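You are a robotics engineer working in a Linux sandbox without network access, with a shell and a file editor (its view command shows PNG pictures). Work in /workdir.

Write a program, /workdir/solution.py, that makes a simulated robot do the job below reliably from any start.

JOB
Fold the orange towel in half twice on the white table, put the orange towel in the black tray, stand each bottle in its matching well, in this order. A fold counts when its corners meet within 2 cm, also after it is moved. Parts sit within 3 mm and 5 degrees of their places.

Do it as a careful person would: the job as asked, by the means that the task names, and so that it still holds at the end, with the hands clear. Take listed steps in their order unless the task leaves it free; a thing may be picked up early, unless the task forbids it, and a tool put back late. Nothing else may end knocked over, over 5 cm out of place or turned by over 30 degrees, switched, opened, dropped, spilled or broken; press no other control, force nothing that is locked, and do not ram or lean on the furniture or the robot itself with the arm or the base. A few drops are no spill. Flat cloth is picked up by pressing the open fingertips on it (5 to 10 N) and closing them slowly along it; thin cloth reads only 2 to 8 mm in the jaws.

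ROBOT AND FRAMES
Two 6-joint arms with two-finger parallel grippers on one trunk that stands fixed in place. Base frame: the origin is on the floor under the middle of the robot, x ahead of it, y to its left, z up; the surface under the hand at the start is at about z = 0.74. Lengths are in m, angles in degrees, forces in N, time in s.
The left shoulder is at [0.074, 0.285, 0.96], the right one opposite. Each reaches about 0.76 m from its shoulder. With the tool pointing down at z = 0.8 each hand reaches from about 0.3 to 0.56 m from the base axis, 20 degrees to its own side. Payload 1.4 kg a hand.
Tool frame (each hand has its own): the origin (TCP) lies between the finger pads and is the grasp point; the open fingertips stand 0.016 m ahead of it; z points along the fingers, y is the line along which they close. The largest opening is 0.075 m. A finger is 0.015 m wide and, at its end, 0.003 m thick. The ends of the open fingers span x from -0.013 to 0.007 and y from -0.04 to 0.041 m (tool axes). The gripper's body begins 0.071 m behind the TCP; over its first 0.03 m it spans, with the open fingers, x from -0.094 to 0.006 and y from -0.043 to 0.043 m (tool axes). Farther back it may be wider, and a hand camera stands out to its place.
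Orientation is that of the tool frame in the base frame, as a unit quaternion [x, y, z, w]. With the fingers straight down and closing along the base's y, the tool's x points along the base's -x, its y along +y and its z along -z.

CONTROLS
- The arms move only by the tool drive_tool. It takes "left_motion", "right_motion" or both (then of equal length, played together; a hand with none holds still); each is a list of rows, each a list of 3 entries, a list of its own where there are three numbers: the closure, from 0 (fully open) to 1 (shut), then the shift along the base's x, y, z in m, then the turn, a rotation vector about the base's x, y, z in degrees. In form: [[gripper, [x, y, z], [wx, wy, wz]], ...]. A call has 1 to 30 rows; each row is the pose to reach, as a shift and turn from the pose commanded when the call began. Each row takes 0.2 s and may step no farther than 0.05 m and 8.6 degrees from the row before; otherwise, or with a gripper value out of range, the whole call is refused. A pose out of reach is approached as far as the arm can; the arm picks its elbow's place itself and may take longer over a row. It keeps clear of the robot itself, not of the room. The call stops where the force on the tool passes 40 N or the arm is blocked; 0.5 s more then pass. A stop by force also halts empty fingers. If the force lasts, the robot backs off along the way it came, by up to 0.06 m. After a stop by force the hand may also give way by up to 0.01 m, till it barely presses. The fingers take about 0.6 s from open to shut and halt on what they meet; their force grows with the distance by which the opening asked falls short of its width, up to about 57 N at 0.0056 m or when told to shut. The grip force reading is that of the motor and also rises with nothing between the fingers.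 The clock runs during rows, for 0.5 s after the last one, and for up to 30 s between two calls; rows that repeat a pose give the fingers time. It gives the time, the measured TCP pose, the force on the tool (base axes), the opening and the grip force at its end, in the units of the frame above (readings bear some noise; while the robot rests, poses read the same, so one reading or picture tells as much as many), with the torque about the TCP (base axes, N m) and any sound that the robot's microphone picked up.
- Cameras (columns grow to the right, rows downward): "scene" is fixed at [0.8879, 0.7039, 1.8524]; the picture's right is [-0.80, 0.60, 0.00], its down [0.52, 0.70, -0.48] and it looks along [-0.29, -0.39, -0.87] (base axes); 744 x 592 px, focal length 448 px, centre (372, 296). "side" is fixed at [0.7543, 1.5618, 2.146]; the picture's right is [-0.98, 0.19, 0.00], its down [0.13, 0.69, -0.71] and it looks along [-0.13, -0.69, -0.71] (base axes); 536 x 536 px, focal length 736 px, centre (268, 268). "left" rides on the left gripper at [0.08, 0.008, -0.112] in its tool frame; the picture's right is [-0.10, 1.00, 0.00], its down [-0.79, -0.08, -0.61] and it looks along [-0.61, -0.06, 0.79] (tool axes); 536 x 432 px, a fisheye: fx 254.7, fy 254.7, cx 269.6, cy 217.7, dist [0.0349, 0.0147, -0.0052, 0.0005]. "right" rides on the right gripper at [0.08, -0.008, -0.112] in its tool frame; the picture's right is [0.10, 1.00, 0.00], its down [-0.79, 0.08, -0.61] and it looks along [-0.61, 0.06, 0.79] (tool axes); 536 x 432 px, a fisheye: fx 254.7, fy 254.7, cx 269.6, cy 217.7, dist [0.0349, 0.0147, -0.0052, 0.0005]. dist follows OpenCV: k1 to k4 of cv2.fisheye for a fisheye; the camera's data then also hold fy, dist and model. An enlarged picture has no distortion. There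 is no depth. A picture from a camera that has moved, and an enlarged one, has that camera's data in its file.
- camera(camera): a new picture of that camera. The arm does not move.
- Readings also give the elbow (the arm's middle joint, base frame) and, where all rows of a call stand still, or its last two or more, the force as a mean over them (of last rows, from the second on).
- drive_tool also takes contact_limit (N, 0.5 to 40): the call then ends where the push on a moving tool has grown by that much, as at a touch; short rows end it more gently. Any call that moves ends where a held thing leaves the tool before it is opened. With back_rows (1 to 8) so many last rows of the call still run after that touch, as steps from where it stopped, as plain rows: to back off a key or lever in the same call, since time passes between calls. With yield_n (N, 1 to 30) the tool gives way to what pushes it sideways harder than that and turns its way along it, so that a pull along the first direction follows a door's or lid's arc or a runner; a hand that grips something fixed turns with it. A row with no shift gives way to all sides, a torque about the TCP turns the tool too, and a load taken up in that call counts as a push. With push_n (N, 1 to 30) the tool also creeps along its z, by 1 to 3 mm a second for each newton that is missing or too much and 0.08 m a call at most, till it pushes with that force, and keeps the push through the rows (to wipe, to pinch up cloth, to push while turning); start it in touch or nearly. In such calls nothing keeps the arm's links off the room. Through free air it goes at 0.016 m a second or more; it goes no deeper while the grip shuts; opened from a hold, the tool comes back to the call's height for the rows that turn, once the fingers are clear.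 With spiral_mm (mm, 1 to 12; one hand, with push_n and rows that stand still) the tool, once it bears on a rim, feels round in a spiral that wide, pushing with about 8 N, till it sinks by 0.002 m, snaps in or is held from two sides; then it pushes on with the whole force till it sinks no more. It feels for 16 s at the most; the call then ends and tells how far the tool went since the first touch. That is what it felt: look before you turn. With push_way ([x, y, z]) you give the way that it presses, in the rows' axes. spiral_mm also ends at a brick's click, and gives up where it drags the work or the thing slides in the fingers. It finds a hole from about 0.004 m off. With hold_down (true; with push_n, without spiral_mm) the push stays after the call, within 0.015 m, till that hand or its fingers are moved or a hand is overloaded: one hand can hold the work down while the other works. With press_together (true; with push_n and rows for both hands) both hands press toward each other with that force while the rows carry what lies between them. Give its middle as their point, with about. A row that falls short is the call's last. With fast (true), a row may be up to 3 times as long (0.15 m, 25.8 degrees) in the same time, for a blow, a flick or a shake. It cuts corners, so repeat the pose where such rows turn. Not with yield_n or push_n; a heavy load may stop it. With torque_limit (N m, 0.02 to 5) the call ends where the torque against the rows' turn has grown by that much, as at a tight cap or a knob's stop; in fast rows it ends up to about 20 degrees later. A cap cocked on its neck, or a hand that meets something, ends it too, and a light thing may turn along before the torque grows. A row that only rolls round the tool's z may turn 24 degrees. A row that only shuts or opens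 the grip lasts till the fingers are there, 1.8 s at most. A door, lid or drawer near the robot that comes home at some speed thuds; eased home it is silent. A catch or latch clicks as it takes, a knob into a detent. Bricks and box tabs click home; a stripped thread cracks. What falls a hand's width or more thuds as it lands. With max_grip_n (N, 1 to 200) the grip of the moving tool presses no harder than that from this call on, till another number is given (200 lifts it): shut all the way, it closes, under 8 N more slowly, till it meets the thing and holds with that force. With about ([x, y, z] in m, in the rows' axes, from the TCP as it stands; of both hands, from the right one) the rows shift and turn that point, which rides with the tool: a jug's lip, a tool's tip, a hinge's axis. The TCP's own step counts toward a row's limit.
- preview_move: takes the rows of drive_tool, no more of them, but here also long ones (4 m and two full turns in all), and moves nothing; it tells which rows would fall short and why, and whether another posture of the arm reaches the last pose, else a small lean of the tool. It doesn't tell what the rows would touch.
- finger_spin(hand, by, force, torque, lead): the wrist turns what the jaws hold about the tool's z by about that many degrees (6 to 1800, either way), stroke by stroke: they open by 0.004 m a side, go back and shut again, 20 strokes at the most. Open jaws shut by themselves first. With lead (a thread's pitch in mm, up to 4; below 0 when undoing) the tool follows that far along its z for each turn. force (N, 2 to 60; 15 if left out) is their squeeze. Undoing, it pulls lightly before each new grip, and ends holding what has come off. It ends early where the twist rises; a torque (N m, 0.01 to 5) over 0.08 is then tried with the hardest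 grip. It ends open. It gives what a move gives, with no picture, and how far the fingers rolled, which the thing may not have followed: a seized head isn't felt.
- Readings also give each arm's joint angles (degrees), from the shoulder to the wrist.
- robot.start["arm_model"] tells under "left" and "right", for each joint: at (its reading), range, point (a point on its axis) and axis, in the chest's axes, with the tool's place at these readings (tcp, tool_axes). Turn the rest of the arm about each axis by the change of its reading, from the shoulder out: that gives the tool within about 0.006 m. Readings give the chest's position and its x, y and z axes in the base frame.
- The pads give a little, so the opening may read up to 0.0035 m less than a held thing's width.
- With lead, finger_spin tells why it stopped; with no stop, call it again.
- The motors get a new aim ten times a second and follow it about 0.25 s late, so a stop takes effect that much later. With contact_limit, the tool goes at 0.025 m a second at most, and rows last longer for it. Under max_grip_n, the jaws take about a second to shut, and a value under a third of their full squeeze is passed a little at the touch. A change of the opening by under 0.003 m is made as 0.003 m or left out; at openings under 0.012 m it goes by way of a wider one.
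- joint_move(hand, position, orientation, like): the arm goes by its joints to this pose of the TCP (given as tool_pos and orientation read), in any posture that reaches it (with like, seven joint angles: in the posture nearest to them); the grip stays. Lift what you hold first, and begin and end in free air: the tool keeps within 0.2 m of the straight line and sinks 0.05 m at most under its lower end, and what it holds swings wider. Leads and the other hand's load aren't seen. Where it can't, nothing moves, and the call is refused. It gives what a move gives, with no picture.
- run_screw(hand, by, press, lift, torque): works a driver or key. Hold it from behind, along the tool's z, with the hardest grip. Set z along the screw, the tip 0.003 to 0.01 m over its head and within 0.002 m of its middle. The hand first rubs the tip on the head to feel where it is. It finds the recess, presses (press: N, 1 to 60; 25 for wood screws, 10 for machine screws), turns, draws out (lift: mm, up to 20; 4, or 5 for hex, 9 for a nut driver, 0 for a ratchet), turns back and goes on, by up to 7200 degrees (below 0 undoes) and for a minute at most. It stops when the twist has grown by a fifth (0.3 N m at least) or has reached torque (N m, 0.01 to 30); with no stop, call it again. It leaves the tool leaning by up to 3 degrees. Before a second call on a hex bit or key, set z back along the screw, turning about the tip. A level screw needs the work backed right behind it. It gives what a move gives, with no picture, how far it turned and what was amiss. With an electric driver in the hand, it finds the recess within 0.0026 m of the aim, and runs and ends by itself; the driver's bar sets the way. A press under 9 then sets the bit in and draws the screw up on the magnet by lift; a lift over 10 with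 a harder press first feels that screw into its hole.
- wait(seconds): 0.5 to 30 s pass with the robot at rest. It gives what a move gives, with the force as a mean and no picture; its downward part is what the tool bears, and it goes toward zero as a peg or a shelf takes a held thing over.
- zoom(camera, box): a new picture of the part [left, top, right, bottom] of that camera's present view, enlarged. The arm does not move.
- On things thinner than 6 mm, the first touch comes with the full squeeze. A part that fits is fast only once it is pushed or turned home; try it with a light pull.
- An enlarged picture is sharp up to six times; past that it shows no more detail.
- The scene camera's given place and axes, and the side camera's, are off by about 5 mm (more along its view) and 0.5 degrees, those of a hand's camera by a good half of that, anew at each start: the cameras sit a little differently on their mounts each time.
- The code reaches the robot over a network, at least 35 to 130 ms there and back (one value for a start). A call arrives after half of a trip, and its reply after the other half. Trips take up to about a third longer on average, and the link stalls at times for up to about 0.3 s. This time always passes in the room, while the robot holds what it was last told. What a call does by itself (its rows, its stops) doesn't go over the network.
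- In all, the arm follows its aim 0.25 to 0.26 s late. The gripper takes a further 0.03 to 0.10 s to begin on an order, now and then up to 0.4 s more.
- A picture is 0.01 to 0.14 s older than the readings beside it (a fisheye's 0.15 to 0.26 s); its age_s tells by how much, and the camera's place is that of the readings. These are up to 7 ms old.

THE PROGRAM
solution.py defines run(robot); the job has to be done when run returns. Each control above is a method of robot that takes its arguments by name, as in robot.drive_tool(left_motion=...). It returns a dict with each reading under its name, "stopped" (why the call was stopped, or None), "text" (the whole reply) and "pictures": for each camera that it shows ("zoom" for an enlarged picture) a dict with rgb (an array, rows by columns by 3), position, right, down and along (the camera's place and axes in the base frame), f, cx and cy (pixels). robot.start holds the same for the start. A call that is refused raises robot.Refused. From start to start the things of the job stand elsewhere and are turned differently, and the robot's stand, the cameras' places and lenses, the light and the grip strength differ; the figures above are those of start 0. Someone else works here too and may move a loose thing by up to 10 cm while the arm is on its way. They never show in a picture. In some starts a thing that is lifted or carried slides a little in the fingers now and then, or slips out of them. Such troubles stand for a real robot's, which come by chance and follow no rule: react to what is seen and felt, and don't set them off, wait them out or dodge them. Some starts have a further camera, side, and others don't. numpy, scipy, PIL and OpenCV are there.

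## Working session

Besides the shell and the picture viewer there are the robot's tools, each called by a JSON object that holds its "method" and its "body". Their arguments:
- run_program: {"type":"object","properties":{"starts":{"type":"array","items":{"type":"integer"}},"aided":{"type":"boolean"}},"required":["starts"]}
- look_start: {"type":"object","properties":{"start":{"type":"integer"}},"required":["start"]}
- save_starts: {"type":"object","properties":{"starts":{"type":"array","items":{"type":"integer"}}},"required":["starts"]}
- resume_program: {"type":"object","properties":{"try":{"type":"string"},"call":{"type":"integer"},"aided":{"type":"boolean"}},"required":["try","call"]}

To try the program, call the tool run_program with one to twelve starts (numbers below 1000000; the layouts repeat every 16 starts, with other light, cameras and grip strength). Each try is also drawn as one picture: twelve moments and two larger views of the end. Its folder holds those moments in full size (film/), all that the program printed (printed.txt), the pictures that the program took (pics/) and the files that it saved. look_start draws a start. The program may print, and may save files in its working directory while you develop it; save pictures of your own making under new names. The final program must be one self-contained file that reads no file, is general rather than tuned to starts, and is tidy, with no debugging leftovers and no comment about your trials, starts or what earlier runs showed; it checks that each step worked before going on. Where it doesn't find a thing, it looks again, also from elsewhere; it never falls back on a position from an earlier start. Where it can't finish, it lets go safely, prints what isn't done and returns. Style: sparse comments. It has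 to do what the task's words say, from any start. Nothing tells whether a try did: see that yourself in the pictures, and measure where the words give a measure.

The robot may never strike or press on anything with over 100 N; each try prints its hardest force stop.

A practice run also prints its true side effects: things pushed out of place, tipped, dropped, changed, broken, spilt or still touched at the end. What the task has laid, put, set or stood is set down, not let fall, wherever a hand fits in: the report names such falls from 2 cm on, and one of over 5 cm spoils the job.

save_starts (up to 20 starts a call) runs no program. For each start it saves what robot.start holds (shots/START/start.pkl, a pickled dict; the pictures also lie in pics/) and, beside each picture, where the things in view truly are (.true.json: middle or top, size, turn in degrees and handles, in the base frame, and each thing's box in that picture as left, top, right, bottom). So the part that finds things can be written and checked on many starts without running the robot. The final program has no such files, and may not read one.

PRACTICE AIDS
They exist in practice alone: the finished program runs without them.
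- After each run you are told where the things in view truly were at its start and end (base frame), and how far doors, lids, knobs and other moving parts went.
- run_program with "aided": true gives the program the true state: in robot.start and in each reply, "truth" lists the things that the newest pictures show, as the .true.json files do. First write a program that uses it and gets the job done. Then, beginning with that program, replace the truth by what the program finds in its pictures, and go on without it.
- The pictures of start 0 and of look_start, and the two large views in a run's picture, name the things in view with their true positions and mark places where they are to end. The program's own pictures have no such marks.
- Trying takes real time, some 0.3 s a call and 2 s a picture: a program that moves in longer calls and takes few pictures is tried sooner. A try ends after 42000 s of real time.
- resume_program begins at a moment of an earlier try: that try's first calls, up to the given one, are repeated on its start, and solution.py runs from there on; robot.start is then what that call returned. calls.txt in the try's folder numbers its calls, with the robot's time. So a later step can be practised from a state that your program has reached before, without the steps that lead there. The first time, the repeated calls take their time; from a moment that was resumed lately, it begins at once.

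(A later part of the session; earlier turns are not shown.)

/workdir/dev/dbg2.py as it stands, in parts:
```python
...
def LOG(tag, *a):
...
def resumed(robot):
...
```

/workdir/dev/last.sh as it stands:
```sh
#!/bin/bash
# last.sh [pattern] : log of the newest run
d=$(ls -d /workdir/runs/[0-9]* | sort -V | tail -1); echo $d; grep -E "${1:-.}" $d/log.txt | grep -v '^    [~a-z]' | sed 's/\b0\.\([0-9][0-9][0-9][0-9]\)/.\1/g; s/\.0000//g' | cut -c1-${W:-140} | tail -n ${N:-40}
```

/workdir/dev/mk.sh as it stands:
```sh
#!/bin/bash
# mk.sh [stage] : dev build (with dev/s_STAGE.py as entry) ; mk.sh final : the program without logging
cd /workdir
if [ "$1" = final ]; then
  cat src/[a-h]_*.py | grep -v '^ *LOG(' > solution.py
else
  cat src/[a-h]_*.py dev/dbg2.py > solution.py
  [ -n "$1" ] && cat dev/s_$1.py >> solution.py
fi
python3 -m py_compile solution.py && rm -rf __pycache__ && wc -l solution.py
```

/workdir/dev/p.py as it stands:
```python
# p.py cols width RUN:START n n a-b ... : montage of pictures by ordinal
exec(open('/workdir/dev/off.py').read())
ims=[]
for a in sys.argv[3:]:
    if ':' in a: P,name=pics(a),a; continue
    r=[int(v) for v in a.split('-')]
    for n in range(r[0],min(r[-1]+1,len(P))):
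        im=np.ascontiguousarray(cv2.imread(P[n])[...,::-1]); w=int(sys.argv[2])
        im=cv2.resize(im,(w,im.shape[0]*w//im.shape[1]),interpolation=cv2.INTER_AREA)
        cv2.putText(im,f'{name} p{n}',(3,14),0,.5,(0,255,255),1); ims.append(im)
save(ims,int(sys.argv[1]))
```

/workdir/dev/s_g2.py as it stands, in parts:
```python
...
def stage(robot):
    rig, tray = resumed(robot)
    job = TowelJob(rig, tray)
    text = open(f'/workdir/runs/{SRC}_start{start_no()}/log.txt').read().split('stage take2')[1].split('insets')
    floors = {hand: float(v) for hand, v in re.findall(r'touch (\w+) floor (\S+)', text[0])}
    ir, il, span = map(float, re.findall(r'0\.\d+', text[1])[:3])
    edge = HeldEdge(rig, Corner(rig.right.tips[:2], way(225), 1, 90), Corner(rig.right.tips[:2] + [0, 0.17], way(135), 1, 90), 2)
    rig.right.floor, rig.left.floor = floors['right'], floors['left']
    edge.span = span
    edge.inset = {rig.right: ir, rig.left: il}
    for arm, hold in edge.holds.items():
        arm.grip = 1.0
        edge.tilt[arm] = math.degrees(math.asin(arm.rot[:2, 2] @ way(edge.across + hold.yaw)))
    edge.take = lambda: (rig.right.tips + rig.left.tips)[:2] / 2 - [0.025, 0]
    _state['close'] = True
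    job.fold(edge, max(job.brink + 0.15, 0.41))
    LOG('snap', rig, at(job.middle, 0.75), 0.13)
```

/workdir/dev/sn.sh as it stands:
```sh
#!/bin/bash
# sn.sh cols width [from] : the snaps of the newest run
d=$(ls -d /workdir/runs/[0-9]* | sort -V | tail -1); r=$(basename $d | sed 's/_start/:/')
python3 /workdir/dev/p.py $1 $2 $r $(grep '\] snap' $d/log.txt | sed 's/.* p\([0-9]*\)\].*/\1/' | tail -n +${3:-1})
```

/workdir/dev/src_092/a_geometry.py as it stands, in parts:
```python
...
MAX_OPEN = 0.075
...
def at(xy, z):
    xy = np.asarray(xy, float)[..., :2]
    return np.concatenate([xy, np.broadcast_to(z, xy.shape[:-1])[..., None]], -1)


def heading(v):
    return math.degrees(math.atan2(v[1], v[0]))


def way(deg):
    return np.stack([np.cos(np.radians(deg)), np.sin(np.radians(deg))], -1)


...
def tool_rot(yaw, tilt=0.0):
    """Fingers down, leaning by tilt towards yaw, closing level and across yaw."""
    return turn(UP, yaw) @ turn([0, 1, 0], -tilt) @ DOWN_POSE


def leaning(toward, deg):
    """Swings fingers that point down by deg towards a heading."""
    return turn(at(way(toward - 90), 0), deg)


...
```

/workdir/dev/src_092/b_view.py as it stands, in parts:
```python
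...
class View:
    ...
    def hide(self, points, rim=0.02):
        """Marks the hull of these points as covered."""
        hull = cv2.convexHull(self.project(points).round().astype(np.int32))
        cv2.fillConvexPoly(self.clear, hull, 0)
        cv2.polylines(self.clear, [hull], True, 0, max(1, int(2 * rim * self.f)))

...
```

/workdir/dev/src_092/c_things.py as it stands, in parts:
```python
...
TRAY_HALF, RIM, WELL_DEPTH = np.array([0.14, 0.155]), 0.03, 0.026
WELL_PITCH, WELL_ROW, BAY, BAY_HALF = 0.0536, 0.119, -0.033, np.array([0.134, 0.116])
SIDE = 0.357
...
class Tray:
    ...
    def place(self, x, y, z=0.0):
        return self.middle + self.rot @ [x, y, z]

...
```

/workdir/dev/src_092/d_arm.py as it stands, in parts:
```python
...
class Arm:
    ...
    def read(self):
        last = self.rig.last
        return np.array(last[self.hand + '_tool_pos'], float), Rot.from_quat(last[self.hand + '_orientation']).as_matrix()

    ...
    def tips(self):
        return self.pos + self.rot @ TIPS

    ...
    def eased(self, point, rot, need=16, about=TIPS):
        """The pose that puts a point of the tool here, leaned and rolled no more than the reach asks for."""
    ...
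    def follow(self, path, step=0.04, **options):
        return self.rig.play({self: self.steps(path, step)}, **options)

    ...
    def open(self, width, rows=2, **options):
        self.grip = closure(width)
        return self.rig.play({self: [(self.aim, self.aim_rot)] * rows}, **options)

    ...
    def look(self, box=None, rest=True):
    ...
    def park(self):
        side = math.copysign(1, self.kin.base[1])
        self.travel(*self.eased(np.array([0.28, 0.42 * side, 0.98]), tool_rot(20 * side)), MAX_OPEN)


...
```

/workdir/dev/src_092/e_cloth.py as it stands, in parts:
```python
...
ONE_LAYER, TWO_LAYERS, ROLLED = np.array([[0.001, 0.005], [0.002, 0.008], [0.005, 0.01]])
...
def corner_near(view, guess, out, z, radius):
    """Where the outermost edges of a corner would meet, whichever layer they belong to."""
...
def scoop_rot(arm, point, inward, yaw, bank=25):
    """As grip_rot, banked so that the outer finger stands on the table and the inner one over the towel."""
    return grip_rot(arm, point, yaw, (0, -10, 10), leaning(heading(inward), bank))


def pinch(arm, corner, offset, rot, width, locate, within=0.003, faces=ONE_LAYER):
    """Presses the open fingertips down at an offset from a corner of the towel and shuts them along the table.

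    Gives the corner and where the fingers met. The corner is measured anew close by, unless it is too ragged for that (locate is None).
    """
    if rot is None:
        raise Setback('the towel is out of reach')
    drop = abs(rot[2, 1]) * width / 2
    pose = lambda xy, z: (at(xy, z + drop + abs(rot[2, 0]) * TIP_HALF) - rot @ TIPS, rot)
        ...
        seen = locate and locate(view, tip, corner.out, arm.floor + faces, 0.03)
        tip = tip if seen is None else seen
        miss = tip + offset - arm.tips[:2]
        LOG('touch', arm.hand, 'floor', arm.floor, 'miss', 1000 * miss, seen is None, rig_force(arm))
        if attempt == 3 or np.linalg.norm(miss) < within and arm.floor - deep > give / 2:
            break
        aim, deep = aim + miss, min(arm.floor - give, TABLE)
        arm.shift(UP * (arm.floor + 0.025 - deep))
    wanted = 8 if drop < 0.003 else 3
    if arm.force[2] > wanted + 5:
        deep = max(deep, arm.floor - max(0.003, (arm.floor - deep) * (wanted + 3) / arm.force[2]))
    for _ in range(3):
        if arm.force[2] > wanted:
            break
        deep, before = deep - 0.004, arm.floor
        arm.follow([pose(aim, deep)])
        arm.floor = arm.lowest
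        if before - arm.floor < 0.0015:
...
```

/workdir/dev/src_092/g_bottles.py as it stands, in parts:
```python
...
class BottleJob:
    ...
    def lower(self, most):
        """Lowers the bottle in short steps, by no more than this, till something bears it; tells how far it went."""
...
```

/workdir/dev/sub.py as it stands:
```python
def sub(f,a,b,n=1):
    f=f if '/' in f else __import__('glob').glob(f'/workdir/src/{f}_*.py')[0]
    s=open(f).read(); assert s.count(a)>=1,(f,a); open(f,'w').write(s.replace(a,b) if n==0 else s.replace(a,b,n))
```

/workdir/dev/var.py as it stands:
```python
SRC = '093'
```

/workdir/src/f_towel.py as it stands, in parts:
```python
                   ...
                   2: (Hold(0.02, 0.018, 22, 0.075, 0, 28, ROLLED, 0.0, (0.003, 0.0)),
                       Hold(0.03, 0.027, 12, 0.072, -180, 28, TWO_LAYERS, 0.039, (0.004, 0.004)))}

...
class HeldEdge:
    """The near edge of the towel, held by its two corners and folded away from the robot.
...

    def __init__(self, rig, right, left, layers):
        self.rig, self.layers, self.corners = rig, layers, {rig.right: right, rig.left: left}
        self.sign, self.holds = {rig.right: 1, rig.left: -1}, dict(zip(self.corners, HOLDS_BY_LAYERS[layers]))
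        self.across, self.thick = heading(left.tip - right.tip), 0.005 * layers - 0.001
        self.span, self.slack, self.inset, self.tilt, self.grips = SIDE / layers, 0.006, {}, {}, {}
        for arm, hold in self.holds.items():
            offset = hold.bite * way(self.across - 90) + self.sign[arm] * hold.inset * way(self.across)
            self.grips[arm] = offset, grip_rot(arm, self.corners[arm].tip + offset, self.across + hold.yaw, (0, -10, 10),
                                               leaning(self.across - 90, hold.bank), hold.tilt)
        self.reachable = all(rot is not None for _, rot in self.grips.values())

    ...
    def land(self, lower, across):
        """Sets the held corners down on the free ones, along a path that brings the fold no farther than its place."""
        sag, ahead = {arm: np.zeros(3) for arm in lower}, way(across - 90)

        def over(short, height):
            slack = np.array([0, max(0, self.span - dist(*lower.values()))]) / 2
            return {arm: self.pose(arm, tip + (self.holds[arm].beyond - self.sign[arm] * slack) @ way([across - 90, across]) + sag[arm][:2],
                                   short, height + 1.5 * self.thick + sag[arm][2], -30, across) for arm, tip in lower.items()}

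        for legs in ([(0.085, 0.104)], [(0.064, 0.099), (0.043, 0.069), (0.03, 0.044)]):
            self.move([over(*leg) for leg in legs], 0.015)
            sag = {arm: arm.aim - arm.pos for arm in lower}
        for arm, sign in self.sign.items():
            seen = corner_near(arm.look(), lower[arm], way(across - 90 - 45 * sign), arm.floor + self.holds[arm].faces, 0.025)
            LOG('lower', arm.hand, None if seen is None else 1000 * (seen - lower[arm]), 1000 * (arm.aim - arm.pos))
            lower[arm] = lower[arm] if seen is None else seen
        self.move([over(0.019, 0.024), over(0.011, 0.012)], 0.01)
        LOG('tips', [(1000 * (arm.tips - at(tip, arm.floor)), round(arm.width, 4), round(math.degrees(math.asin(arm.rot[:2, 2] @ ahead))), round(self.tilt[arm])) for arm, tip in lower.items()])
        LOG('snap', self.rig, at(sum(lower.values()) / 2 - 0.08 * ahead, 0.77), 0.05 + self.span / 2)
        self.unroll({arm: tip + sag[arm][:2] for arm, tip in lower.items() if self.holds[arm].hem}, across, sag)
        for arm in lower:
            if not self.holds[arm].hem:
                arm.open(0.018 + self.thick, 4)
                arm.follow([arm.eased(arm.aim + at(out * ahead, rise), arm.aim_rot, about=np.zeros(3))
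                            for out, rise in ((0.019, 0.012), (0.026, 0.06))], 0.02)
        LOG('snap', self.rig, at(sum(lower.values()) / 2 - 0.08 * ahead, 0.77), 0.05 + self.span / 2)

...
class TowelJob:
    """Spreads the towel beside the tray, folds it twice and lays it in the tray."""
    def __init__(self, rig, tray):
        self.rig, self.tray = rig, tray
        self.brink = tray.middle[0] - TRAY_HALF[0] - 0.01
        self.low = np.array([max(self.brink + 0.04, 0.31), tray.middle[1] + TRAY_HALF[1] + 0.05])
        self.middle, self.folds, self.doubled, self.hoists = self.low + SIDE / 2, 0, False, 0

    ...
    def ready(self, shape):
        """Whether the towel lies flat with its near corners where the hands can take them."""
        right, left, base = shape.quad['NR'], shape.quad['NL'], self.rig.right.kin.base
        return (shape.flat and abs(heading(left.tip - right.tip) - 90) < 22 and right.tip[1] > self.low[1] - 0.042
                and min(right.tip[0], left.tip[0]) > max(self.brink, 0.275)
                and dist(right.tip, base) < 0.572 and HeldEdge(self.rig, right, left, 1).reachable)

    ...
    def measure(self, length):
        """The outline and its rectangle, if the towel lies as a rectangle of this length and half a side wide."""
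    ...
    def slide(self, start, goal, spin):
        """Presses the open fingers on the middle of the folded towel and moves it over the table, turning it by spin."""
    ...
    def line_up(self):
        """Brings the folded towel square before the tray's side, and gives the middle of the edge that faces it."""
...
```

```bash
cd /workdir; dev/last.sh 'snap|tips|crash|Error|lower|edge' && dev/sn.sh 4 380 2
```

```text
/workdir/runs/095_start10
[3 p1] snap (228 322 943) (-1 3 33) (399 331 745) (5 0 9)
[6 p2] lower right [0.41   .1746] (([.4256 0.152 ] 1))
[8 p3] lower left [0.41   .3269] (([.3958 .3229] .0866))
[8 p3] edge .1735 99.9013
[12 p4] lower right [ 3.9 13.7] [  5.9 -12.4 -12.2]
[14 p5] lower left [3.7 5. ] [-4.3  7.1 -4.8]
[15 p5] tips (([-14.5  21.3  28.9] .0036 -8 26) ([-43.5 -31.1  23.3] .0111 -26 28))
[16 p6] snap ALL 68 (398 332 745) ((4 1 9) (-59 -24 26) (-26 -6 40))
[17 p7] snap ALL 68 (398 332 745) ((4 1 9) (-59 -24 26) (-26 -6 40))
[19 p8] snap ALL 63 (392 338 745) ((4 1 8) (-55 -21 28) (-21 -7 29))
[21 p9] snap ALL 14 (393 339 744) ((4 1 6) (2 -8 15) (-4 -11 30))
[24 p10] snap ALL 12 (393 339 744) ((4 1 5) (1 -7 11) (-1 -10 23))
[26 p11] snap ALL 10 (393 339 744) ((4 1 5) (2 -6 11) (1 -9 20))
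[28 p12] snap ALL 10 (393 339 744) ((4 1 5) (2 -6 11) (1 -9 20))
```

View /tmp/m.png

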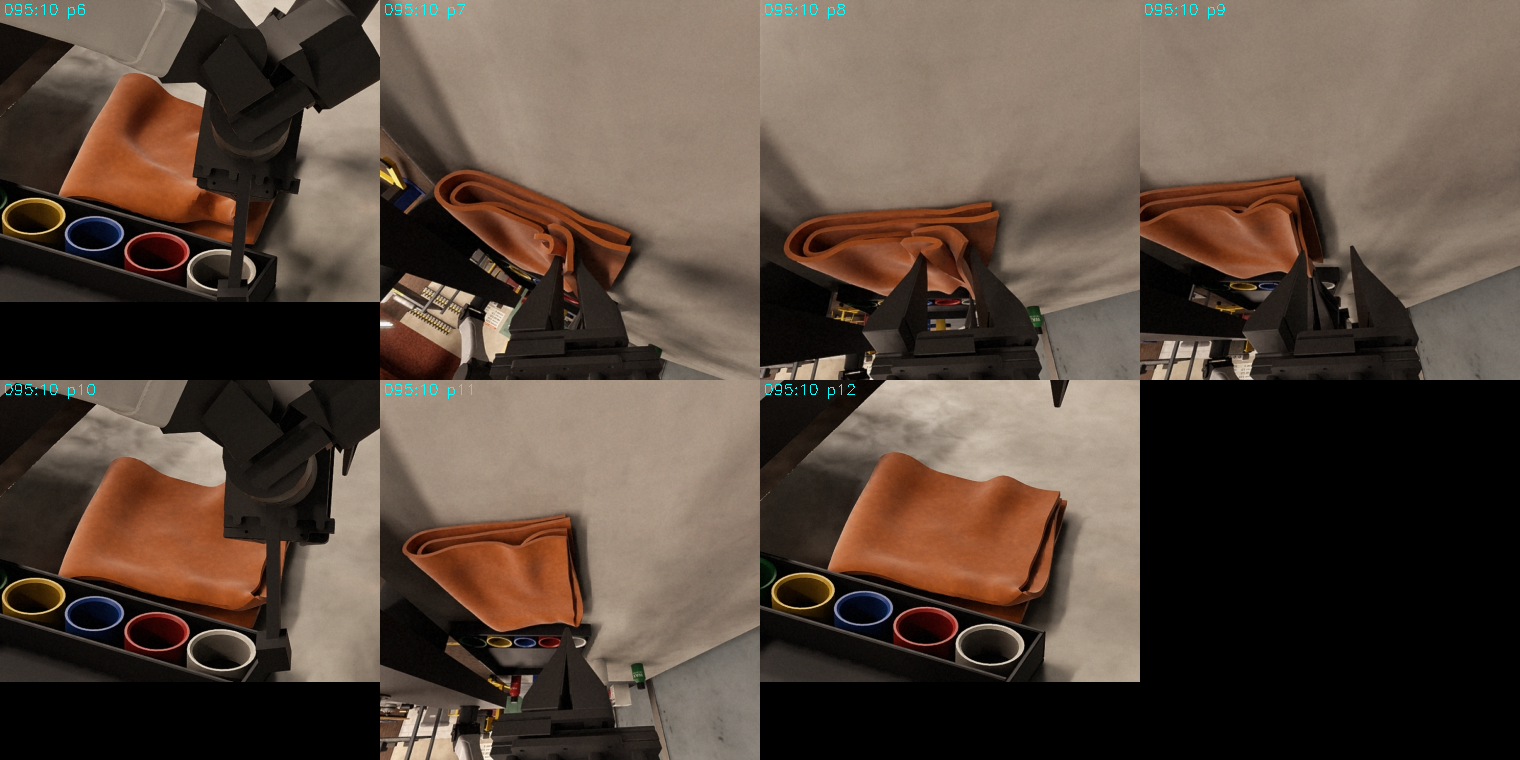

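```bash
cd /workdir && python3 dev/p.py 3 520 095:10 2 4 12 093:10 50 51 59
```

```text
(no output)
```

View /tmp/m.png

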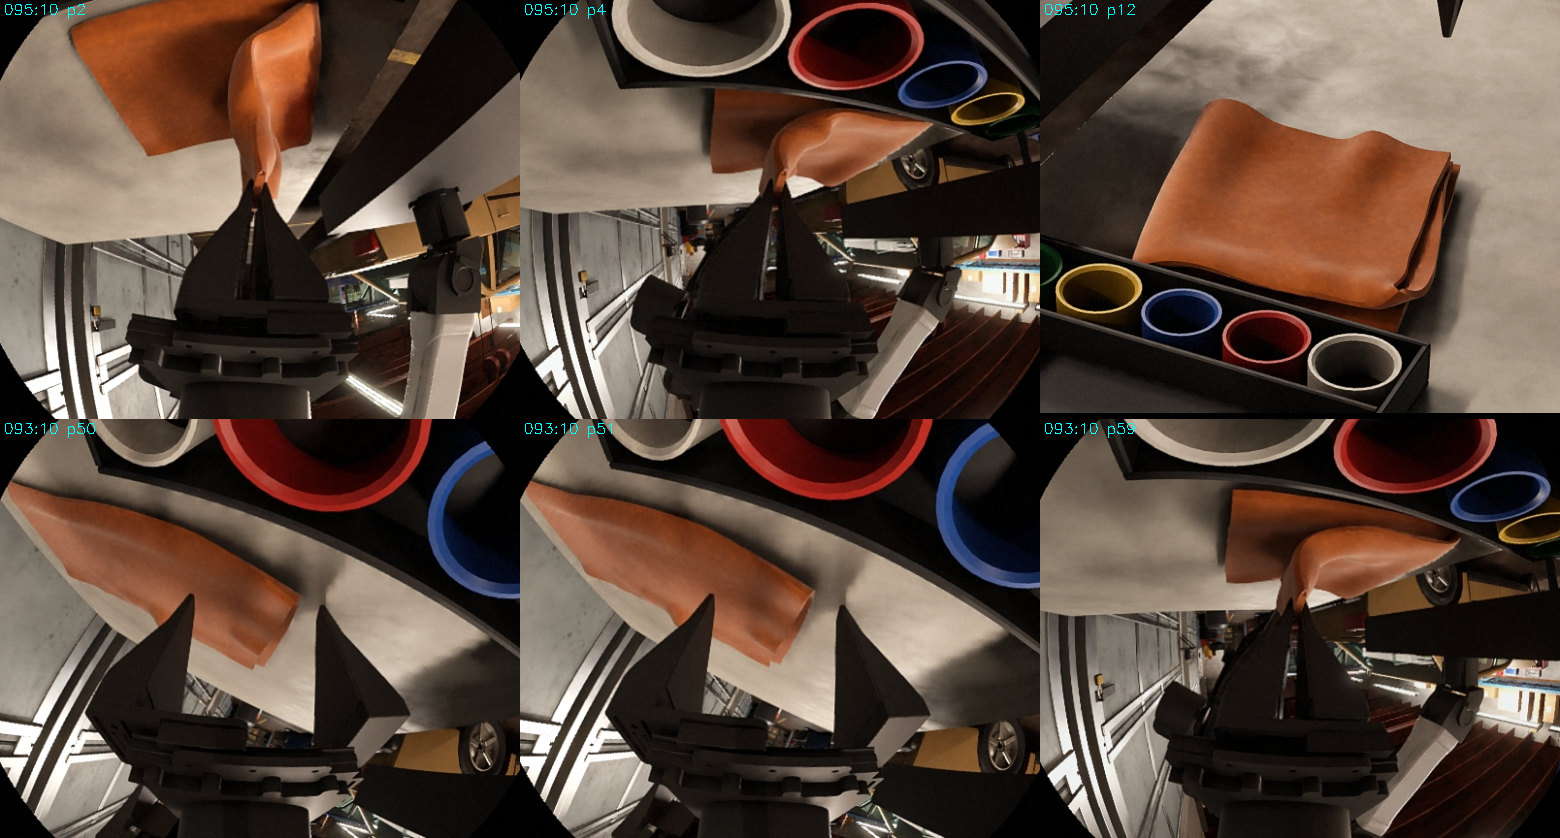

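```bash
cd /workdir && sed -n 1,110p src/c_things.py
```

```text
SIZES = {'green': (0.021, 0.09), 'yellow': (0.020, 0.10), 'blue': (0.018, 0.10), 'red': (0.020, 0.11), 'white': (0.021, 0.11)}
CAP_RADIUS, CAP_HEIGHT, NECK = 0.0127, 0.022, 0.034
TRAY_HALF, RIM, WELL_DEPTH = np.array([0.14, 0.155]), 0.03, 0.026
WELL_PITCH, WELL_ROW, BAY, BAY_HALF = 0.0536, 0.119, -0.033, np.array([0.134, 0.116])
SIDE = 0.357


def hide_hand(view, pos, rot, width):
    for side in (1, -1):
        view.hide(pos + ((FINGER + [0, width / 2, 0]) * [1, side, 1]) @ rot.T, 0.03)
    view.hide(pos + np.array([[0.006, y, z] for y in (-0.055, 0.055) for z in (-0.058, -0.08, -0.11, -0.14)]) @ rot.T)


def hide_plate(view):
    for y in np.arange(-PLATE[1], PLATE[1], 0.04):
        strip = np.array([[x, y + dy, PLATE[2]] for x in np.linspace(0, PLATE[0], 9) for dy in (0, 0.04)])
        strip = strip[unit(strip - view.pos) @ view.rot[:, 2] > 0.2]
        if len(strip) > 2:
            view.hide(strip, 0.005)


def box_rim(half, count=6):
    ends = half * np.array([[1, 1], [-1, 1], [-1, -1], [1, -1], [1, 1]])
    return np.concatenate([np.linspace(a, b, count, endpoint=False) for a, b in zip(ends, ends[1:])])


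class Tray:
    """The tray: its middle at the height of the rim, its turn and the colours of its wells."""

    def __init__(self, middle, yaw, colours=None):
        self.middle, self.rot, self.colours = middle, turn(UP, yaw), colours

    @classmethod
    def find(cls, view, colours=None):
        """Finds the whole tray in a picture, leaning by as much as the camera is out of true."""
        black = view.tint('black')
        rings = cv2.GaussianBlur(1 - black, (0, 0), 2)
        wells = np.array([[(i - 2) * WELL_PITCH + x, WELL_ROW + y, 0] for i in range(5) for x, y in 0.022 * way(np.arange(0, 360, 90))])
        best = (0.0, None, None)
        for yaw, rise in itertools.product(range(-15, 16, 5), (-0.03, 0, 0.03)):
            rot, places = turn(UP, yaw), at(lattice((0.18, -0.36), (0.64, 0.16), 0.009), TABLE + RIM + rise)
            score = view.match([(1, black, at(box_rim(TRAY_HALF - 0.008), 0) @ rot.T), (0.7, rings, wells @ rot.T),
                                (-1, black, at(box_rim(TRAY_HALF + 0.016), -RIM / 2) @ rot.T)], places)
            best = max(best, (score.max(), places.reshape(-1, 3)[score.argmax()], yaw), key=lambda b: b[0])
        if best[0] < 0.6:
            return None
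        tray = cls(best[1], best[2], colours)
        for spread in (0.02, 0.015, 0.008):
            tray.refine(view, tray.sides(view), spread, 0.04)
        if colours is None:
            circles = [tray.circle(i, 0.023, 0, np.arange(0, 360, 15)) for i in range(5)]
            tints = {name: view.sample(view.tint(name), circles).mean(1) for name in SIZES}
            tray.colours = max(itertools.permutations(SIZES), key=lambda order: sum(tints[n][i] for i, n in enumerate(order)))
            if min(tints[n][i] for i, n in enumerate(tray.colours)) < 0.2:
                return None
        whole = tray.refine(view, tray.sides(view) + tray.rings(), 0.004, 0.02) > 0.7
        return tray if whole or colours and tray.refine(view, tray.sides(view), 0.002, 0.01) > 0.75 else None

    def place(self, x, y, z=0.0):
        return self.middle + self.rot @ [x, y, z]

    def well(self, colour):
        return self.place((self.colours.index(colour) - 2) * WELL_PITCH, WELL_ROW)

    def circle(self, i, radius, z, angles):
        return self.place((i - 2) * WELL_PITCH, WELL_ROW) + at(radius * way(angles), z) @ self.rot.T

    def rings(self, colours=SIZES):
        angles, lines = np.linspace(0, 360, 25), []
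        for name in colours:
            i, radius = self.colours.index(name), SIZES[name][0]
            lines += [(self.circle(i, radius + 0.0053, 0, angles), 1), (self.circle(i, radius + 0.001, -0.002, -angles), 1)]
        return lines

    def sides(self, view):
        ends = box_rim(TRAY_HALF, 1)
        eye = (view.pos - self.middle) @ self.rot[:, :2]
        return [(self.middle + at(np.linspace(a, b, 25)[1:-1], -RIM * ((eye - a) @ (a + b) > 0)) @ self.rot.T, -1)
                for a, b in zip(ends, np.roll(ends, -1, 0))]

    def shift_to(self, view, reach):
        """Moves the tray to where the picture best shows the colours of its wells."""
        shifts = at(lattice((-reach, -reach), (reach, reach), 0.002), 0).reshape(-1, 3)
        angles, parts = np.arange(0, 360, 30), []
        for i, name in enumerate(self.colours):
            tint, radius = view.tint(name), SIZES[name][0]
            parts += [(1, tint, self.circle(i, radius + 0.003, 0, angles)), (-0.5, tint, self.circle(i, radius + 0.012, 0.01, angles))]
        self.middle = self.middle + shifts[(view.match(parts, shifts) - 2 * np.linalg.norm(shifts, axis=1)).argmax()]

    def refine(self, view, lines, spread, lean):
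        """Fits some of the tray's lines to the picture and gives the share of them that was found."""
        pivot = np.concatenate([points for points, _ in lines]).mean(0)
        moved = lambda p, x: (p - pivot) @ cv2.Rodrigues(x[3:])[0].T + pivot + x[:3]
        x, found = view.fit(lambda x: [(moved(p, x), sign) for p, sign in lines], [spread] * 3 + [lean, lean, max(lean, 0.02)])
        if found > 0.5:
            self.middle, self.rot = moved(self.middle, x), cv2.Rodrigues(x[3:])[0] @ self.rot
        return found

    def gap(self, points):
        """Level distance of points from the tray, below zero within it."""
        return (np.abs((at(points, 0) - self.middle) @ self.rot[:, :2]) - TRAY_HALF).max(-1)


class Bottle:
    """A bottle: the middle of its foot and the way from there to its cap."""

    def __init__(self, colour, foot=None, axis=UP):
        self.colour, self.foot, self.axis = colour, foot, axis
        self.radius, self.height = SIZES[colour]
```

```bash
cd /workdir && python3 - <<'E'
exec(open('dev/sub.py').read())
sub('c', """    def gap(self, points):""", """    def hide_wells(self, view):
        \"\"\"Marks what the side with the wells may cover.\"\"\"
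        for x in np.arange(-TRAY_HALF[0], TRAY_HALF[0] - 0.01, 0.02):
            view.hide(np.array([self.place(x + dx, y) for dx in (0, 0.02) for y in (WELL_ROW, TRAY_HALF[1])]), 0.01)
        return view

    def gap(self, points):""")
sub('f', "def __init__(self, rig, right, left, layers):\n        self.rig, self.layers, self.corners = rig, layers,", "def __init__(self, rig, tray, right, left, layers):\n        self.rig, self.tray, self.layers, self.corners = rig, tray, layers,")
sub('f', "seen = corner_near(arm.look(), lower[arm], way(across - 90 - 45 * sign), arm.floor + self.holds[arm].faces, 0.025)", "view = self.tray.hide_wells(arm.look()) if arm is self.rig.right else arm.look()\n            seen = corner_near(view, lower[arm], way(across - 90 - 45 * sign), arm.floor + self.holds[arm].faces, 0.025)")
s=open('src/f_towel.py').read().replace("HeldEdge(self.rig, ","HeldEdge(self.rig, self.tray, ").replace("0.039, (0.004, 0.004)))}","0.05, (0.015, 0.004)))}")
open('src/f_towel.py','w').write(s)
for n in ('g2','fl'):
    s=open(f'dev/s_{n}.py').read().replace("HeldEdge(rig, ","HeldEdge(rig, tray, "); open(f'dev/s_{n}.py','w').write(s)
E
cat > dev/s_sp.py <<'E'
exec(open('/workdir/dev/var.py').read())


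def stage(robot):
    rig, tray = resumed(robot)
    job = TowelJob(rig, tray)
    job.middle = tray.place(-0.015, TRAY_HALF[1] + 0.06 + SIDE / 4)[:2]
    arm = rig.right
    for bank, bite, force in VARS:
        LOG('stage', bank, bite, force)
        edge, width = job.line_up()
        rig.left.park()
        inward = heading(-edge.out)
        rot = scoop_rot(arm, edge.tip - bite * edge.out, -edge.out, inward - 90, bank)
        start = pinch(arm, edge, -bite * edge.out, rot, MAX_OPEN, edge_near, faces=ROLLED + 0.003, press=force)[1]
        pose = lambda back, height, bank: arm.eased(at(start + back * way(inward), arm.floor + height), leaning(inward, bank) @ tool_rot(inward - 90))
        arm.follow([pose(-0.01, 0.06, bank), pose(-0.05, 0.085, bank)], 0.02)
        arm.look([130, 60, 410, 290])
        LOG('snap', rig, at(start + [0, 0.05], 0.77), 0.13)
        arm.follow([pose(-0.05, 0.04, bank), pose(-0.05, 0.022, bank / 2)], 0.02)
        arm.open(0.04, max_grip_n=200)
        arm.follow([pose(-0.05, 0.05, bank / 2), pose(-0.04, 0.15, 0)], 0.02)
        arm.park()
        LOG('snap', rig, at(start + [0, 0.02], 0.75), 0.13)
E
python3 - <<'E'
exec(open('/workdir/dev/sub.py').read())
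sub('e', "within=0.003, faces=ONE_LAYER):", "within=0.003, faces=ONE_LAYER, press=None):")
sub('e', "    wanted = 8 if drop < 0.003 else 3\n", "    wanted = press or (8 if drop < 0.003 else 3)\n")
E
echo "SRC='093'; VARS=[(25,.022,9),(12,.03,8),(0,.045,8),(25,.022,3)]" > dev/var.py; dev/mk.sh sp; grep -n "stage stow" runs/093_start0/log.txt
```

```text
2053 solution.py
127:[310 p73] stage stow
```

{"method": "resume_program", "body": {"try": "093_start0", "call": 328, "aided": true}}

```text
start 0: the program ran to its end; ended at 506 s after 36 calls; force stops 0; side effects: none; picture: runs/096_start0/film.png
truly, at the start (base frame, m): orange towel middle [0.423, 0.229, 0.76], its own corners [[0.398, 0.278, 0.743], [0.293, 0.218, 0.743], [0.557, 0.095, 0.746], [0.434, 0.325, 0.747]], 35% lying open; white table top [0.55, 0.065, 0.74], turned -90.0 degrees; black tray top [0.37, -0.158, 0.744], turned -90.0 degrees; glaze bottle middle [0.266, -0.332, 0.795], turned 4.0 degrees; polish bottle middle [0.383, -0.345, 0.795], turned -53.0 degrees; sealant bottle middle [0.661, -0.224, 0.79], turned -32.0 degrees; compound bottle middle [0.274, -0.435, 0.79], turned 103.0 degrees; wax bottle middle [0.682, -0.352, 0.785], turned -171.0 degrees; black tray middle [0.37, -0.125, 0.755], turned -90.0 degrees
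truly, at the end (base frame, m): orange towel middle [0.354, 0.102, 0.759], its own corners [[0.435, 0.173, 0.761], [0.444, 0.175, 0.754], [0.449, 0.166, 0.747], [0.439, 0.173, 0.743]], 23% lying open; white table top [0.55, 0.065, 0.74], turned -90.0 degrees; black tray top [0.37, -0.158, 0.744], turned -90.0 degrees; glaze bottle middle [0.266, -0.332, 0.795], turned 4.0 degrees; polish bottle middle [0.383, -0.345, 0.795], turned -53.0 degrees; sealant bottle middle [0.661, -0.224, 0.79], turned -32.0 degrees; compound bottle middle [0.274, -0.435, 0.79], turned 103.0 degrees; wax bottle middle [0.682, -0.352, 0.785], turned -171.0 degrees; black tray middle [0.37, -0.125, 0.755], turned -90.0 degrees
```

```bash
cd /workdir; dev/last.sh 'stage|snap|crash|Error|held|shut|Setback'; d=$(ls -d runs/[0-9]* | sort -V | tail -1); python3 dev/p.py 6 270 $(basename $d | sed 's/_start/:/') $(grep -A2 '\] held' $d/log.txt | grep snap | sed 's/.* p\([0-9]*\)\].*/\1/' | awk 'NR%2==1{print $1-1} {print $1}')
```

```text
/workdir/runs/096_start0
[0 p0] stage 25 .0220 9
[7 p3] snap ALL 15 (438 257 743) ((11 -6 4) (5 2 11) (-3 -2 18))
[18 p5] shut right [ 5.6 12.2  7.2] (-.8000 -1.9000 6.9000)
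[19 p5] held right .0085
[23 p7] snap ALL 16 (439 173 743) ((10 -7 4) (5 2 11) (-4 0 18))
[28 p8] snap ALL 16 (439 173 743) ((10 -7 4) (5 2 11) (-4 0 18))
[28 p8] stage 12 .0300 8
[35 p11] snap ALL 16 (439 173 743) ((10 -7 4) (5 2 11) (-4 0 18))
[35 p11] crash Traceback (most recent call last):
  File "solution.py", line 2040, in stage
<run_path>.Setback: the fold came out crooked
```

View /tmp/m.png

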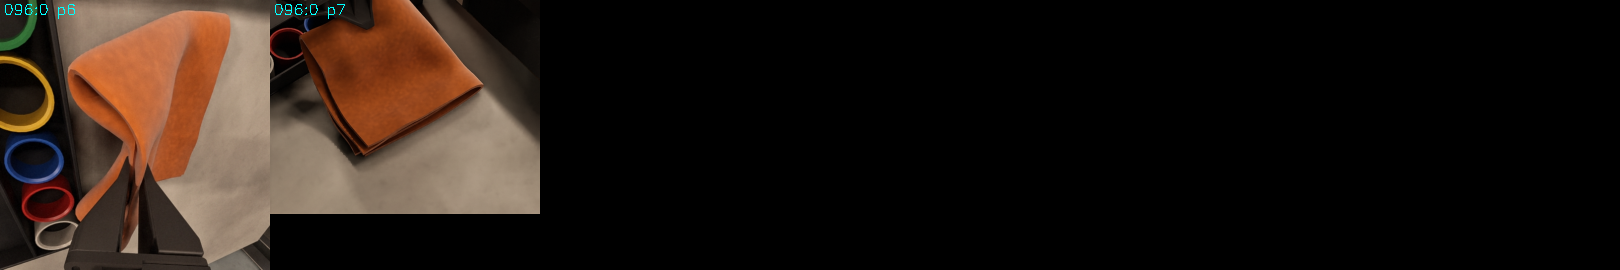

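```bash
cd /workdir && cat > dev/s_sp.py <<'E'
exec(open('/workdir/dev/var.py').read())


def stage(robot):
    rig, tray = resumed(robot)
    job = TowelJob(rig, tray)
    job.middle = tray.place(-0.015, TRAY_HALF[1] + 0.06 + SIDE / 4)[:2]
    arm = rig.right
    bank, bite, force, legs = VARS
    edge, width = job.line_up()
    rig.left.park()
    inward, into = heading(-edge.out), heading(tray.rot[:, 1])
    rot = scoop_rot(arm, edge.tip - bite * edge.out, -edge.out, inward - 90, bank)
    start = pinch(arm, edge, -bite * edge.out, rot, MAX_OPEN, edge_near, faces=ROLLED + 0.003, press=force)[1]
    end = tray.place(0.008, BAY - width / 2 + bite + 0.004)[:2]
    marks = {'s': start, 'b': tray.place(0, TRAY_HALF[1])[:2], 'e': end}
    pose = lambda xy, back, height, bank: arm.eased(at(marks[xy] + back * way(into), arm.floor + height), leaning(into, bank) @ tool_rot(into - 90))
    for group in legs:
        arm.follow([pose(*leg) for leg in group], 0.02)
        arm.look([60, 10, 476, 345])
        LOG('snap', rig, at(arm.tips[:2] + [0, 0.05], 0.8), 0.15)
    arm.open(0.04, max_grip_n=200)
    arm.follow([pose('e', -0.004, 0.05, 8), pose('e', 0.01, 0.15, 0)], 0.02)
    arm.park()
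    LOG('snap', rig, at(end + [0, 0.07], 0.75), 0.15)
E
cat > dev/var.py <<'E'
SRC='093'
LOW=[[('s',-.01,.06,25),('b',0,.09,25),('b',-.06,.095,25)],[('e',.08,.09,25)],[('e',.025,.07,18),('e',.005,.045,12),('e',0,.022,10)]]
HIGH=[[('s',0,.06,25),('s',.02,.14,20),('s',.02,.19,15)],[('b',-.07,.2,15),('e',.11,.19,15)],[('e',.08,.14,20),('e',.04,.1,25)],[('e',.015,.06,18),('e',.003,.04,12),('e',0,.022,10)]]
VARS=(25,.022,3,HIGH)
E
cat > dev/spv.sh <<'E'
cd /workdir; dev/last.sh 'snap|crash|Error|held|shut|Setback'; d=$(ls -d runs/[0-9]* | sort -V | tail -1); n=$(grep '\] held' $d/log.txt | tail -1| sed 's/.* p\([0-9]*\)\].*/\1/'); python3 dev/p.py 5 300 $(basename $d | sed 's/_start/:/') $((n+1))-$((n+12))
E
dev/mk.sh sp
```

```text
2054 solution.py
```

{"method": "resume_program", "body": {"try": "093_start0", "call": 328, "aided": true}}

```text
start 0: the program ran to its end; ended at 509 s after 39 calls; force stops 0; side effects: none; picture: runs/097_start0/film.png
truly, at the start (base frame, m): orange towel middle [0.423, 0.229, 0.76], its own corners [[0.398, 0.278, 0.743], [0.293, 0.218, 0.743], [0.557, 0.095, 0.746], [0.434, 0.325, 0.747]], 35% lying open; white table top [0.55, 0.065, 0.74], turned -90.0 degrees; black tray top [0.37, -0.158, 0.744], turned -90.0 degrees; glaze bottle middle [0.266, -0.332, 0.795], turned 4.0 degrees; polish bottle middle [0.383, -0.345, 0.795], turned -53.0 degrees; sealant bottle middle [0.661, -0.224, 0.79], turned -32.0 degrees; compound bottle middle [0.274, -0.435, 0.79], turned 103.0 degrees; wax bottle middle [0.682, -0.352, 0.785], turned -171.0 degrees; black tray middle [0.37, -0.125, 0.755], turned -90.0 degrees
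truly, at the end (base frame, m): orange towel middle [0.382, -0.174, 0.759], its own corners [[0.449, -0.084, 0.765], [0.462, -0.084, 0.752], [0.465, -0.099, 0.747], [0.406, -0.13, 0.747]], 24% lying open; white table top [0.55, 0.065, 0.74], turned -90.0 degrees; black tray top [0.37, -0.158, 0.744], turned -90.0 degrees; glaze bottle middle [0.266, -0.332, 0.795], turned 4.0 degrees; polish bottle middle [0.383, -0.345, 0.795], turned -53.0 degrees; sealant bottle middle [0.661, -0.224, 0.79], turned -32.0 degrees; compound bottle middle [0.274, -0.435, 0.79], turned 103.0 degrees; wax bottle middle [0.682, -0.352, 0.785], turned -171.0 degrees; black tray middle [0.37, -0.125, 0.755], turned -90.0 degrees
```

```bash
bash /workdir/dev/spv.sh
```

```text
/workdir/runs/097_start0
[7 p3] snap ALL 15 (438 257 743) ((11 -6 4) (5 2 11) (-3 -2 18))
[17 p5] shut right [ 4.6 11.1  7.7] (-1.1000 -2.5000 5.5000)
[18 p5] held right .0083
[22 p7] snap ALL 47 (397 115 743) ((34 16 32) (33 2 33) (31 35 46))
[26 p9] snap ALL 44 (411 -125 748) ((34 18 31) (34 6 32) (27 35 44))
[30 p11] snap ALL 73 (401 -129 747) ((65 18 0) (65 34 4) (52 38 15))
[34 p13] snap ALL 73 (406 -130 747) ((59 30 0) (57 45 5) (44 45 18))
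[38 p14] snap ALL 72 (406 -130 747) ((59 31 0) (56 46 5) (43 46 18))
```

View /tmp/m.png

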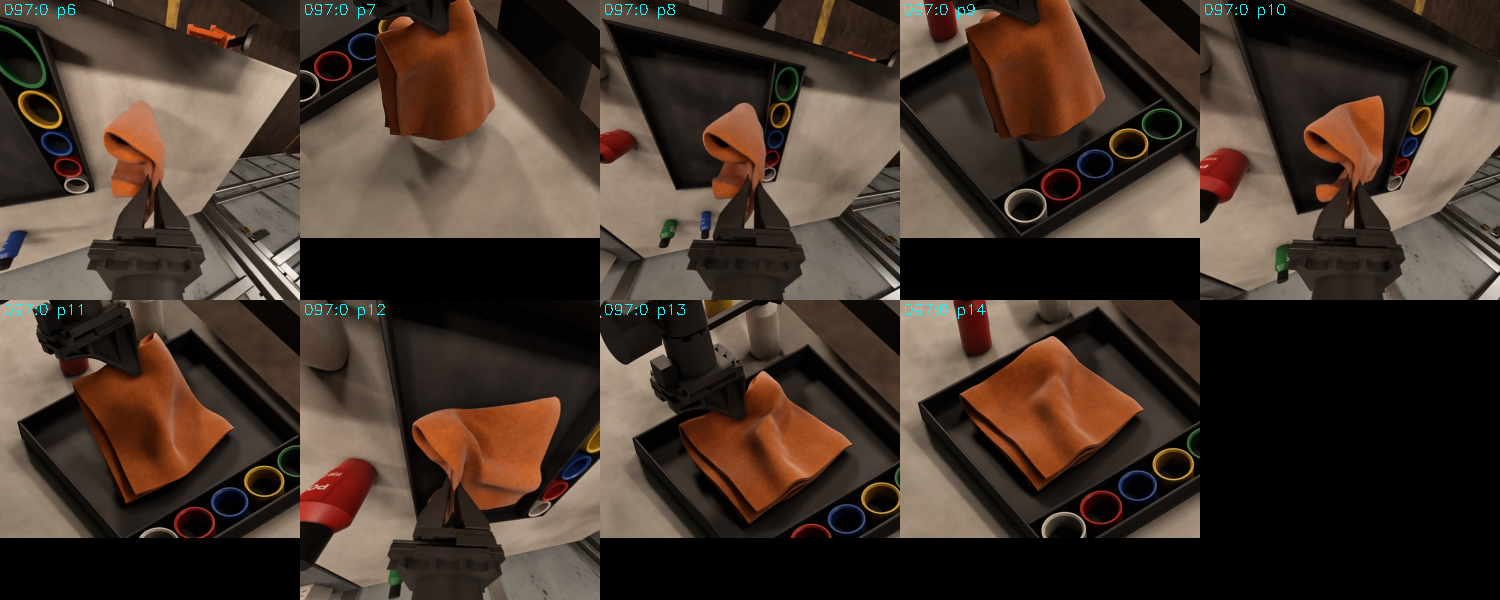

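```bash
cd /workdir && sed -i 's/^VARS=.*/VARS=(12,.032,8,LOW)/' dev/var.py && dev/mk.sh sp
```

```text
2054 solution.py
```

{"method": "resume_program", "body": {"try": "093_start0", "call": 328, "aided": true}}

```text
start 0: the program ran to its end; ended at 512 s after 36 calls; force stops 0; side effects: none; picture: runs/098_start0/film.png
truly, at the start (base frame, m): orange towel middle [0.423, 0.229, 0.76], its own corners [[0.398, 0.278, 0.743], [0.293, 0.218, 0.743], [0.557, 0.095, 0.746], [0.434, 0.325, 0.747]], 35% lying open; white table top [0.55, 0.065, 0.74], turned -90.0 degrees; black tray top [0.37, -0.158, 0.744], turned -90.0 degrees; glaze bottle middle [0.266, -0.332, 0.795], turned 4.0 degrees; polish bottle middle [0.383, -0.345, 0.795], turned -53.0 degrees; sealant bottle middle [0.661, -0.224, 0.79], turned -32.0 degrees; compound bottle middle [0.274, -0.435, 0.79], turned 103.0 degrees; wax bottle middle [0.682, -0.352, 0.785], turned -171.0 degrees; black tray middle [0.37, -0.125, 0.755], turned -90.0 degrees
truly, at the end (base frame, m): orange towel middle [0.38, -0.18, 0.757], its own corners [[0.457, -0.098, 0.765], [0.468, -0.096, 0.757], [0.472, -0.108, 0.75], [0.456, -0.084, 0.747]], 26% lying open; white table top [0.55, 0.065, 0.74], turned -90.0 degrees; black tray top [0.37, -0.158, 0.744], turned -90.0 degrees; glaze bottle middle [0.266, -0.332, 0.795], turned 4.0 degrees; polish bottle middle [0.383, -0.345, 0.795], turned -53.0 degrees; sealant bottle middle [0.661, -0.224, 0.79], turned -32.0 degrees; compound bottle middle [0.274, -0.435, 0.79], turned 103.0 degrees; wax bottle middle [0.682, -0.352, 0.785], turned -171.0 degrees; black tray middle [0.37, -0.125, 0.755], turned -90.0 degrees
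```

```bash
sed -i 's/p.py 5 300/p.py 4 300/' /workdir/dev/spv.sh; bash /workdir/dev/spv.sh
```

```text
/workdir/runs/098_start0
[7 p3] snap ALL 15 (438 257 743) ((11 -6 4) (5 2 11) (-3 -2 18))
[18 p5] shut right [ 5.5 16.  10.3] (.8000 -.7000 7.1000)
[19 p5] held right .0140
[23 p7] snap ALL 25 (439 76 743) ((17 -19 16) (13 -10 19) (3 -10 29))
[27 p9] snap ALL 28 (457 -50 747) ((13 -25 3) (10 -12 10) (0 -11 18))
[31 p11] snap ALL 28 (456 -85 747) ((16 -23 3) (12 -11 10) (1 -13 18))
[35 p12] snap ALL 29 (456 -84 747) ((16 -24 3) (12 -12 10) (1 -14 18))
```

View /tmp/m.png

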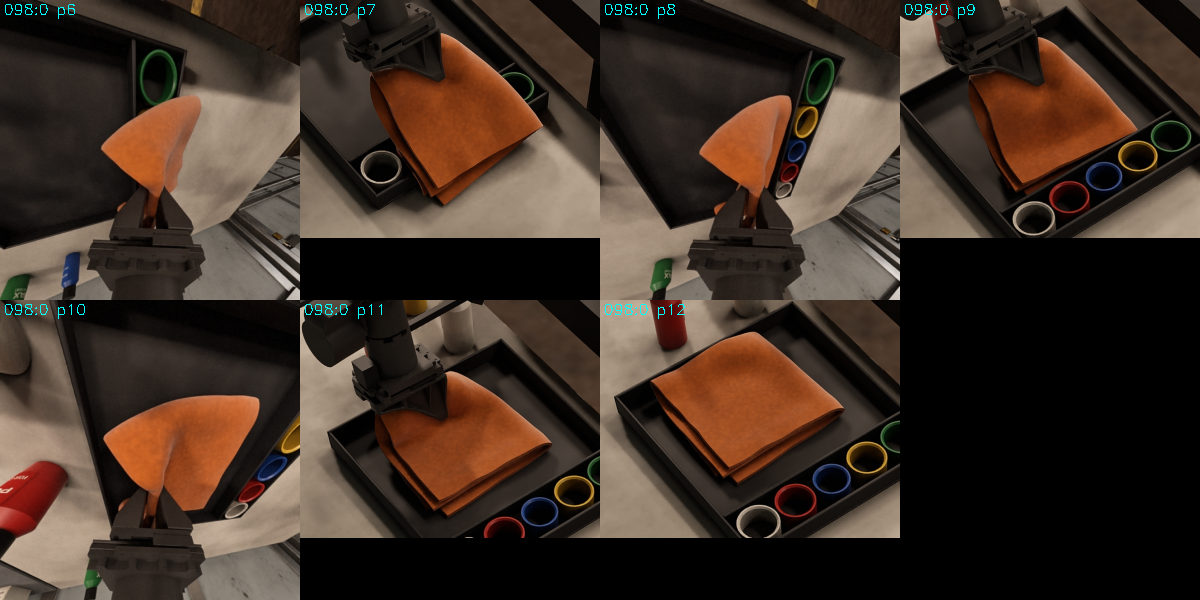

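```bash
cd /workdir && python3 - <<'E'
s=open('dev/s_sp.py').read()
s=s.replace("bank, bite, force, legs = VARS","bank, bite, force, legs, aside = VARS")
s=s.replace("    rig.left.park()\n","    rig.left.park()\n    edge = edge._replace(tip=edge.tip + aside * way(heading(edge.out) + 90))\n")
s=s.replace("tray.place(0.008, BAY","tray.place(0.008 + aside, BAY").replace("tray.place(0, TRAY_HALF[1])","tray.place(aside, TRAY_HALF[1])")
s=s.replace("        arm.look([60, 10, 476, 345])\n","")
open('dev/s_sp.py','w').write(s)
E
sed -i 's/^VARS=.*/VARS=(25,.022,3,LOW,.04)/' dev/var.py && dev/mk.sh sp
```

```text
2054 solution.py
```

{"method": "resume_program", "body": {"try": "093_start0", "call": 328, "aided": true}}

```text
start 0: the program ran to its end; ended at 501 s after 29 calls; force stops 0; side effects: none; picture: runs/099_start0/film.png
truly, at the start (base frame, m): orange towel middle [0.423, 0.229, 0.76], its own corners [[0.398, 0.278, 0.743], [0.293, 0.218, 0.743], [0.557, 0.095, 0.746], [0.434, 0.325, 0.747]], 35% lying open; white table top [0.55, 0.065, 0.74], turned -90.0 degrees; black tray top [0.37, -0.158, 0.744], turned -90.0 degrees; glaze bottle middle [0.266, -0.332, 0.795], turned 4.0 degrees; polish bottle middle [0.383, -0.345, 0.795], turned -53.0 degrees; sealant bottle middle [0.661, -0.224, 0.79], turned -32.0 degrees; compound bottle middle [0.274, -0.435, 0.79], turned 103.0 degrees; wax bottle middle [0.682, -0.352, 0.785], turned -171.0 degrees; black tray middle [0.37, -0.125, 0.755], turned -90.0 degrees
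truly, at the end (base frame, m): orange towel middle [0.394, -0.155, 0.757], its own corners [[0.479, -0.082, 0.766], [0.493, -0.088, 0.758], [0.494, -0.096, 0.75], [0.484, -0.074, 0.747]], 27% lying open; white table top [0.55, 0.065, 0.74], turned -90.0 degrees; black tray top [0.37, -0.158, 0.744], turned -90.0 degrees; glaze bottle middle [0.266, -0.332, 0.795], turned 4.0 degrees; polish bottle middle [0.383, -0.345, 0.795], turned -53.0 degrees; sealant bottle middle [0.661, -0.224, 0.79], turned -32.0 degrees; compound bottle middle [0.274, -0.435, 0.79], turned 103.0 degrees; wax bottle middle [0.682, -0.352, 0.785], turned -171.0 degrees; black tray middle [0.37, -0.125, 0.755], turned -90.0 degrees
```

```bash
bash /workdir/dev/spv.sh
```

```text
/workdir/runs/099_start0
[7 p3] snap ALL 15 (438 257 743) ((11 -6 4) (5 2 11) (-3 -2 18))
[17 p5] shut right [ 3.7 10.7  8.1] (-.7000 -1 6)
[18 p5] held right .0085
[20 p6] snap ALL 18 (474 88 743) ((8 -16 4) (4 -7 9) (-4 -6 17))
[22 p7] snap ALL 18 (488 -55 756) ((-1 5 12) (-11 12 14) (-16 8 23))
[24 p8] snap ALL 24 (484 -74 747) ((10 -22 3) (9 -14 11) (-5 -9 19))
[28 p9] snap ALL 24 (484 -74 747) ((10 -22 3) (9 -14 11) (-5 -8 19))
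```

View /tmp/m.png

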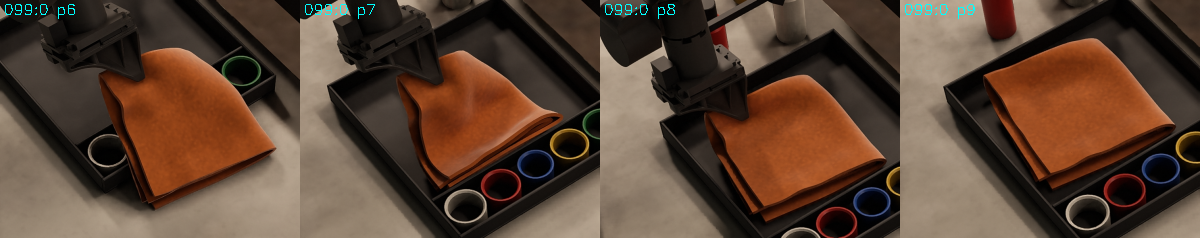

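```bash
cd /workdir && python3 - <<'E'
s=open('dev/s_sp.py').read()
s=s.replace("    edge, width = job.line_up()\n","    box = job.measure(SIDE / 2)[1]\n    job.slide(box.mean(0), lambda t: box.mean(0) + [0, 0.03 * math.sin(math.pi * t)], 99)\n    edge, width = job.line_up()\n")
open('dev/s_sp.py','w').write(s)
E
sed -i 's/^VARS=.*/VARS=(25,.022,3,LOW,0)/' dev/var.py && dev/mk.sh sp; sed -i 's/\$((n+1))-/$((n-2))-/' dev/spv.sh
```

```text
2056 solution.py
```

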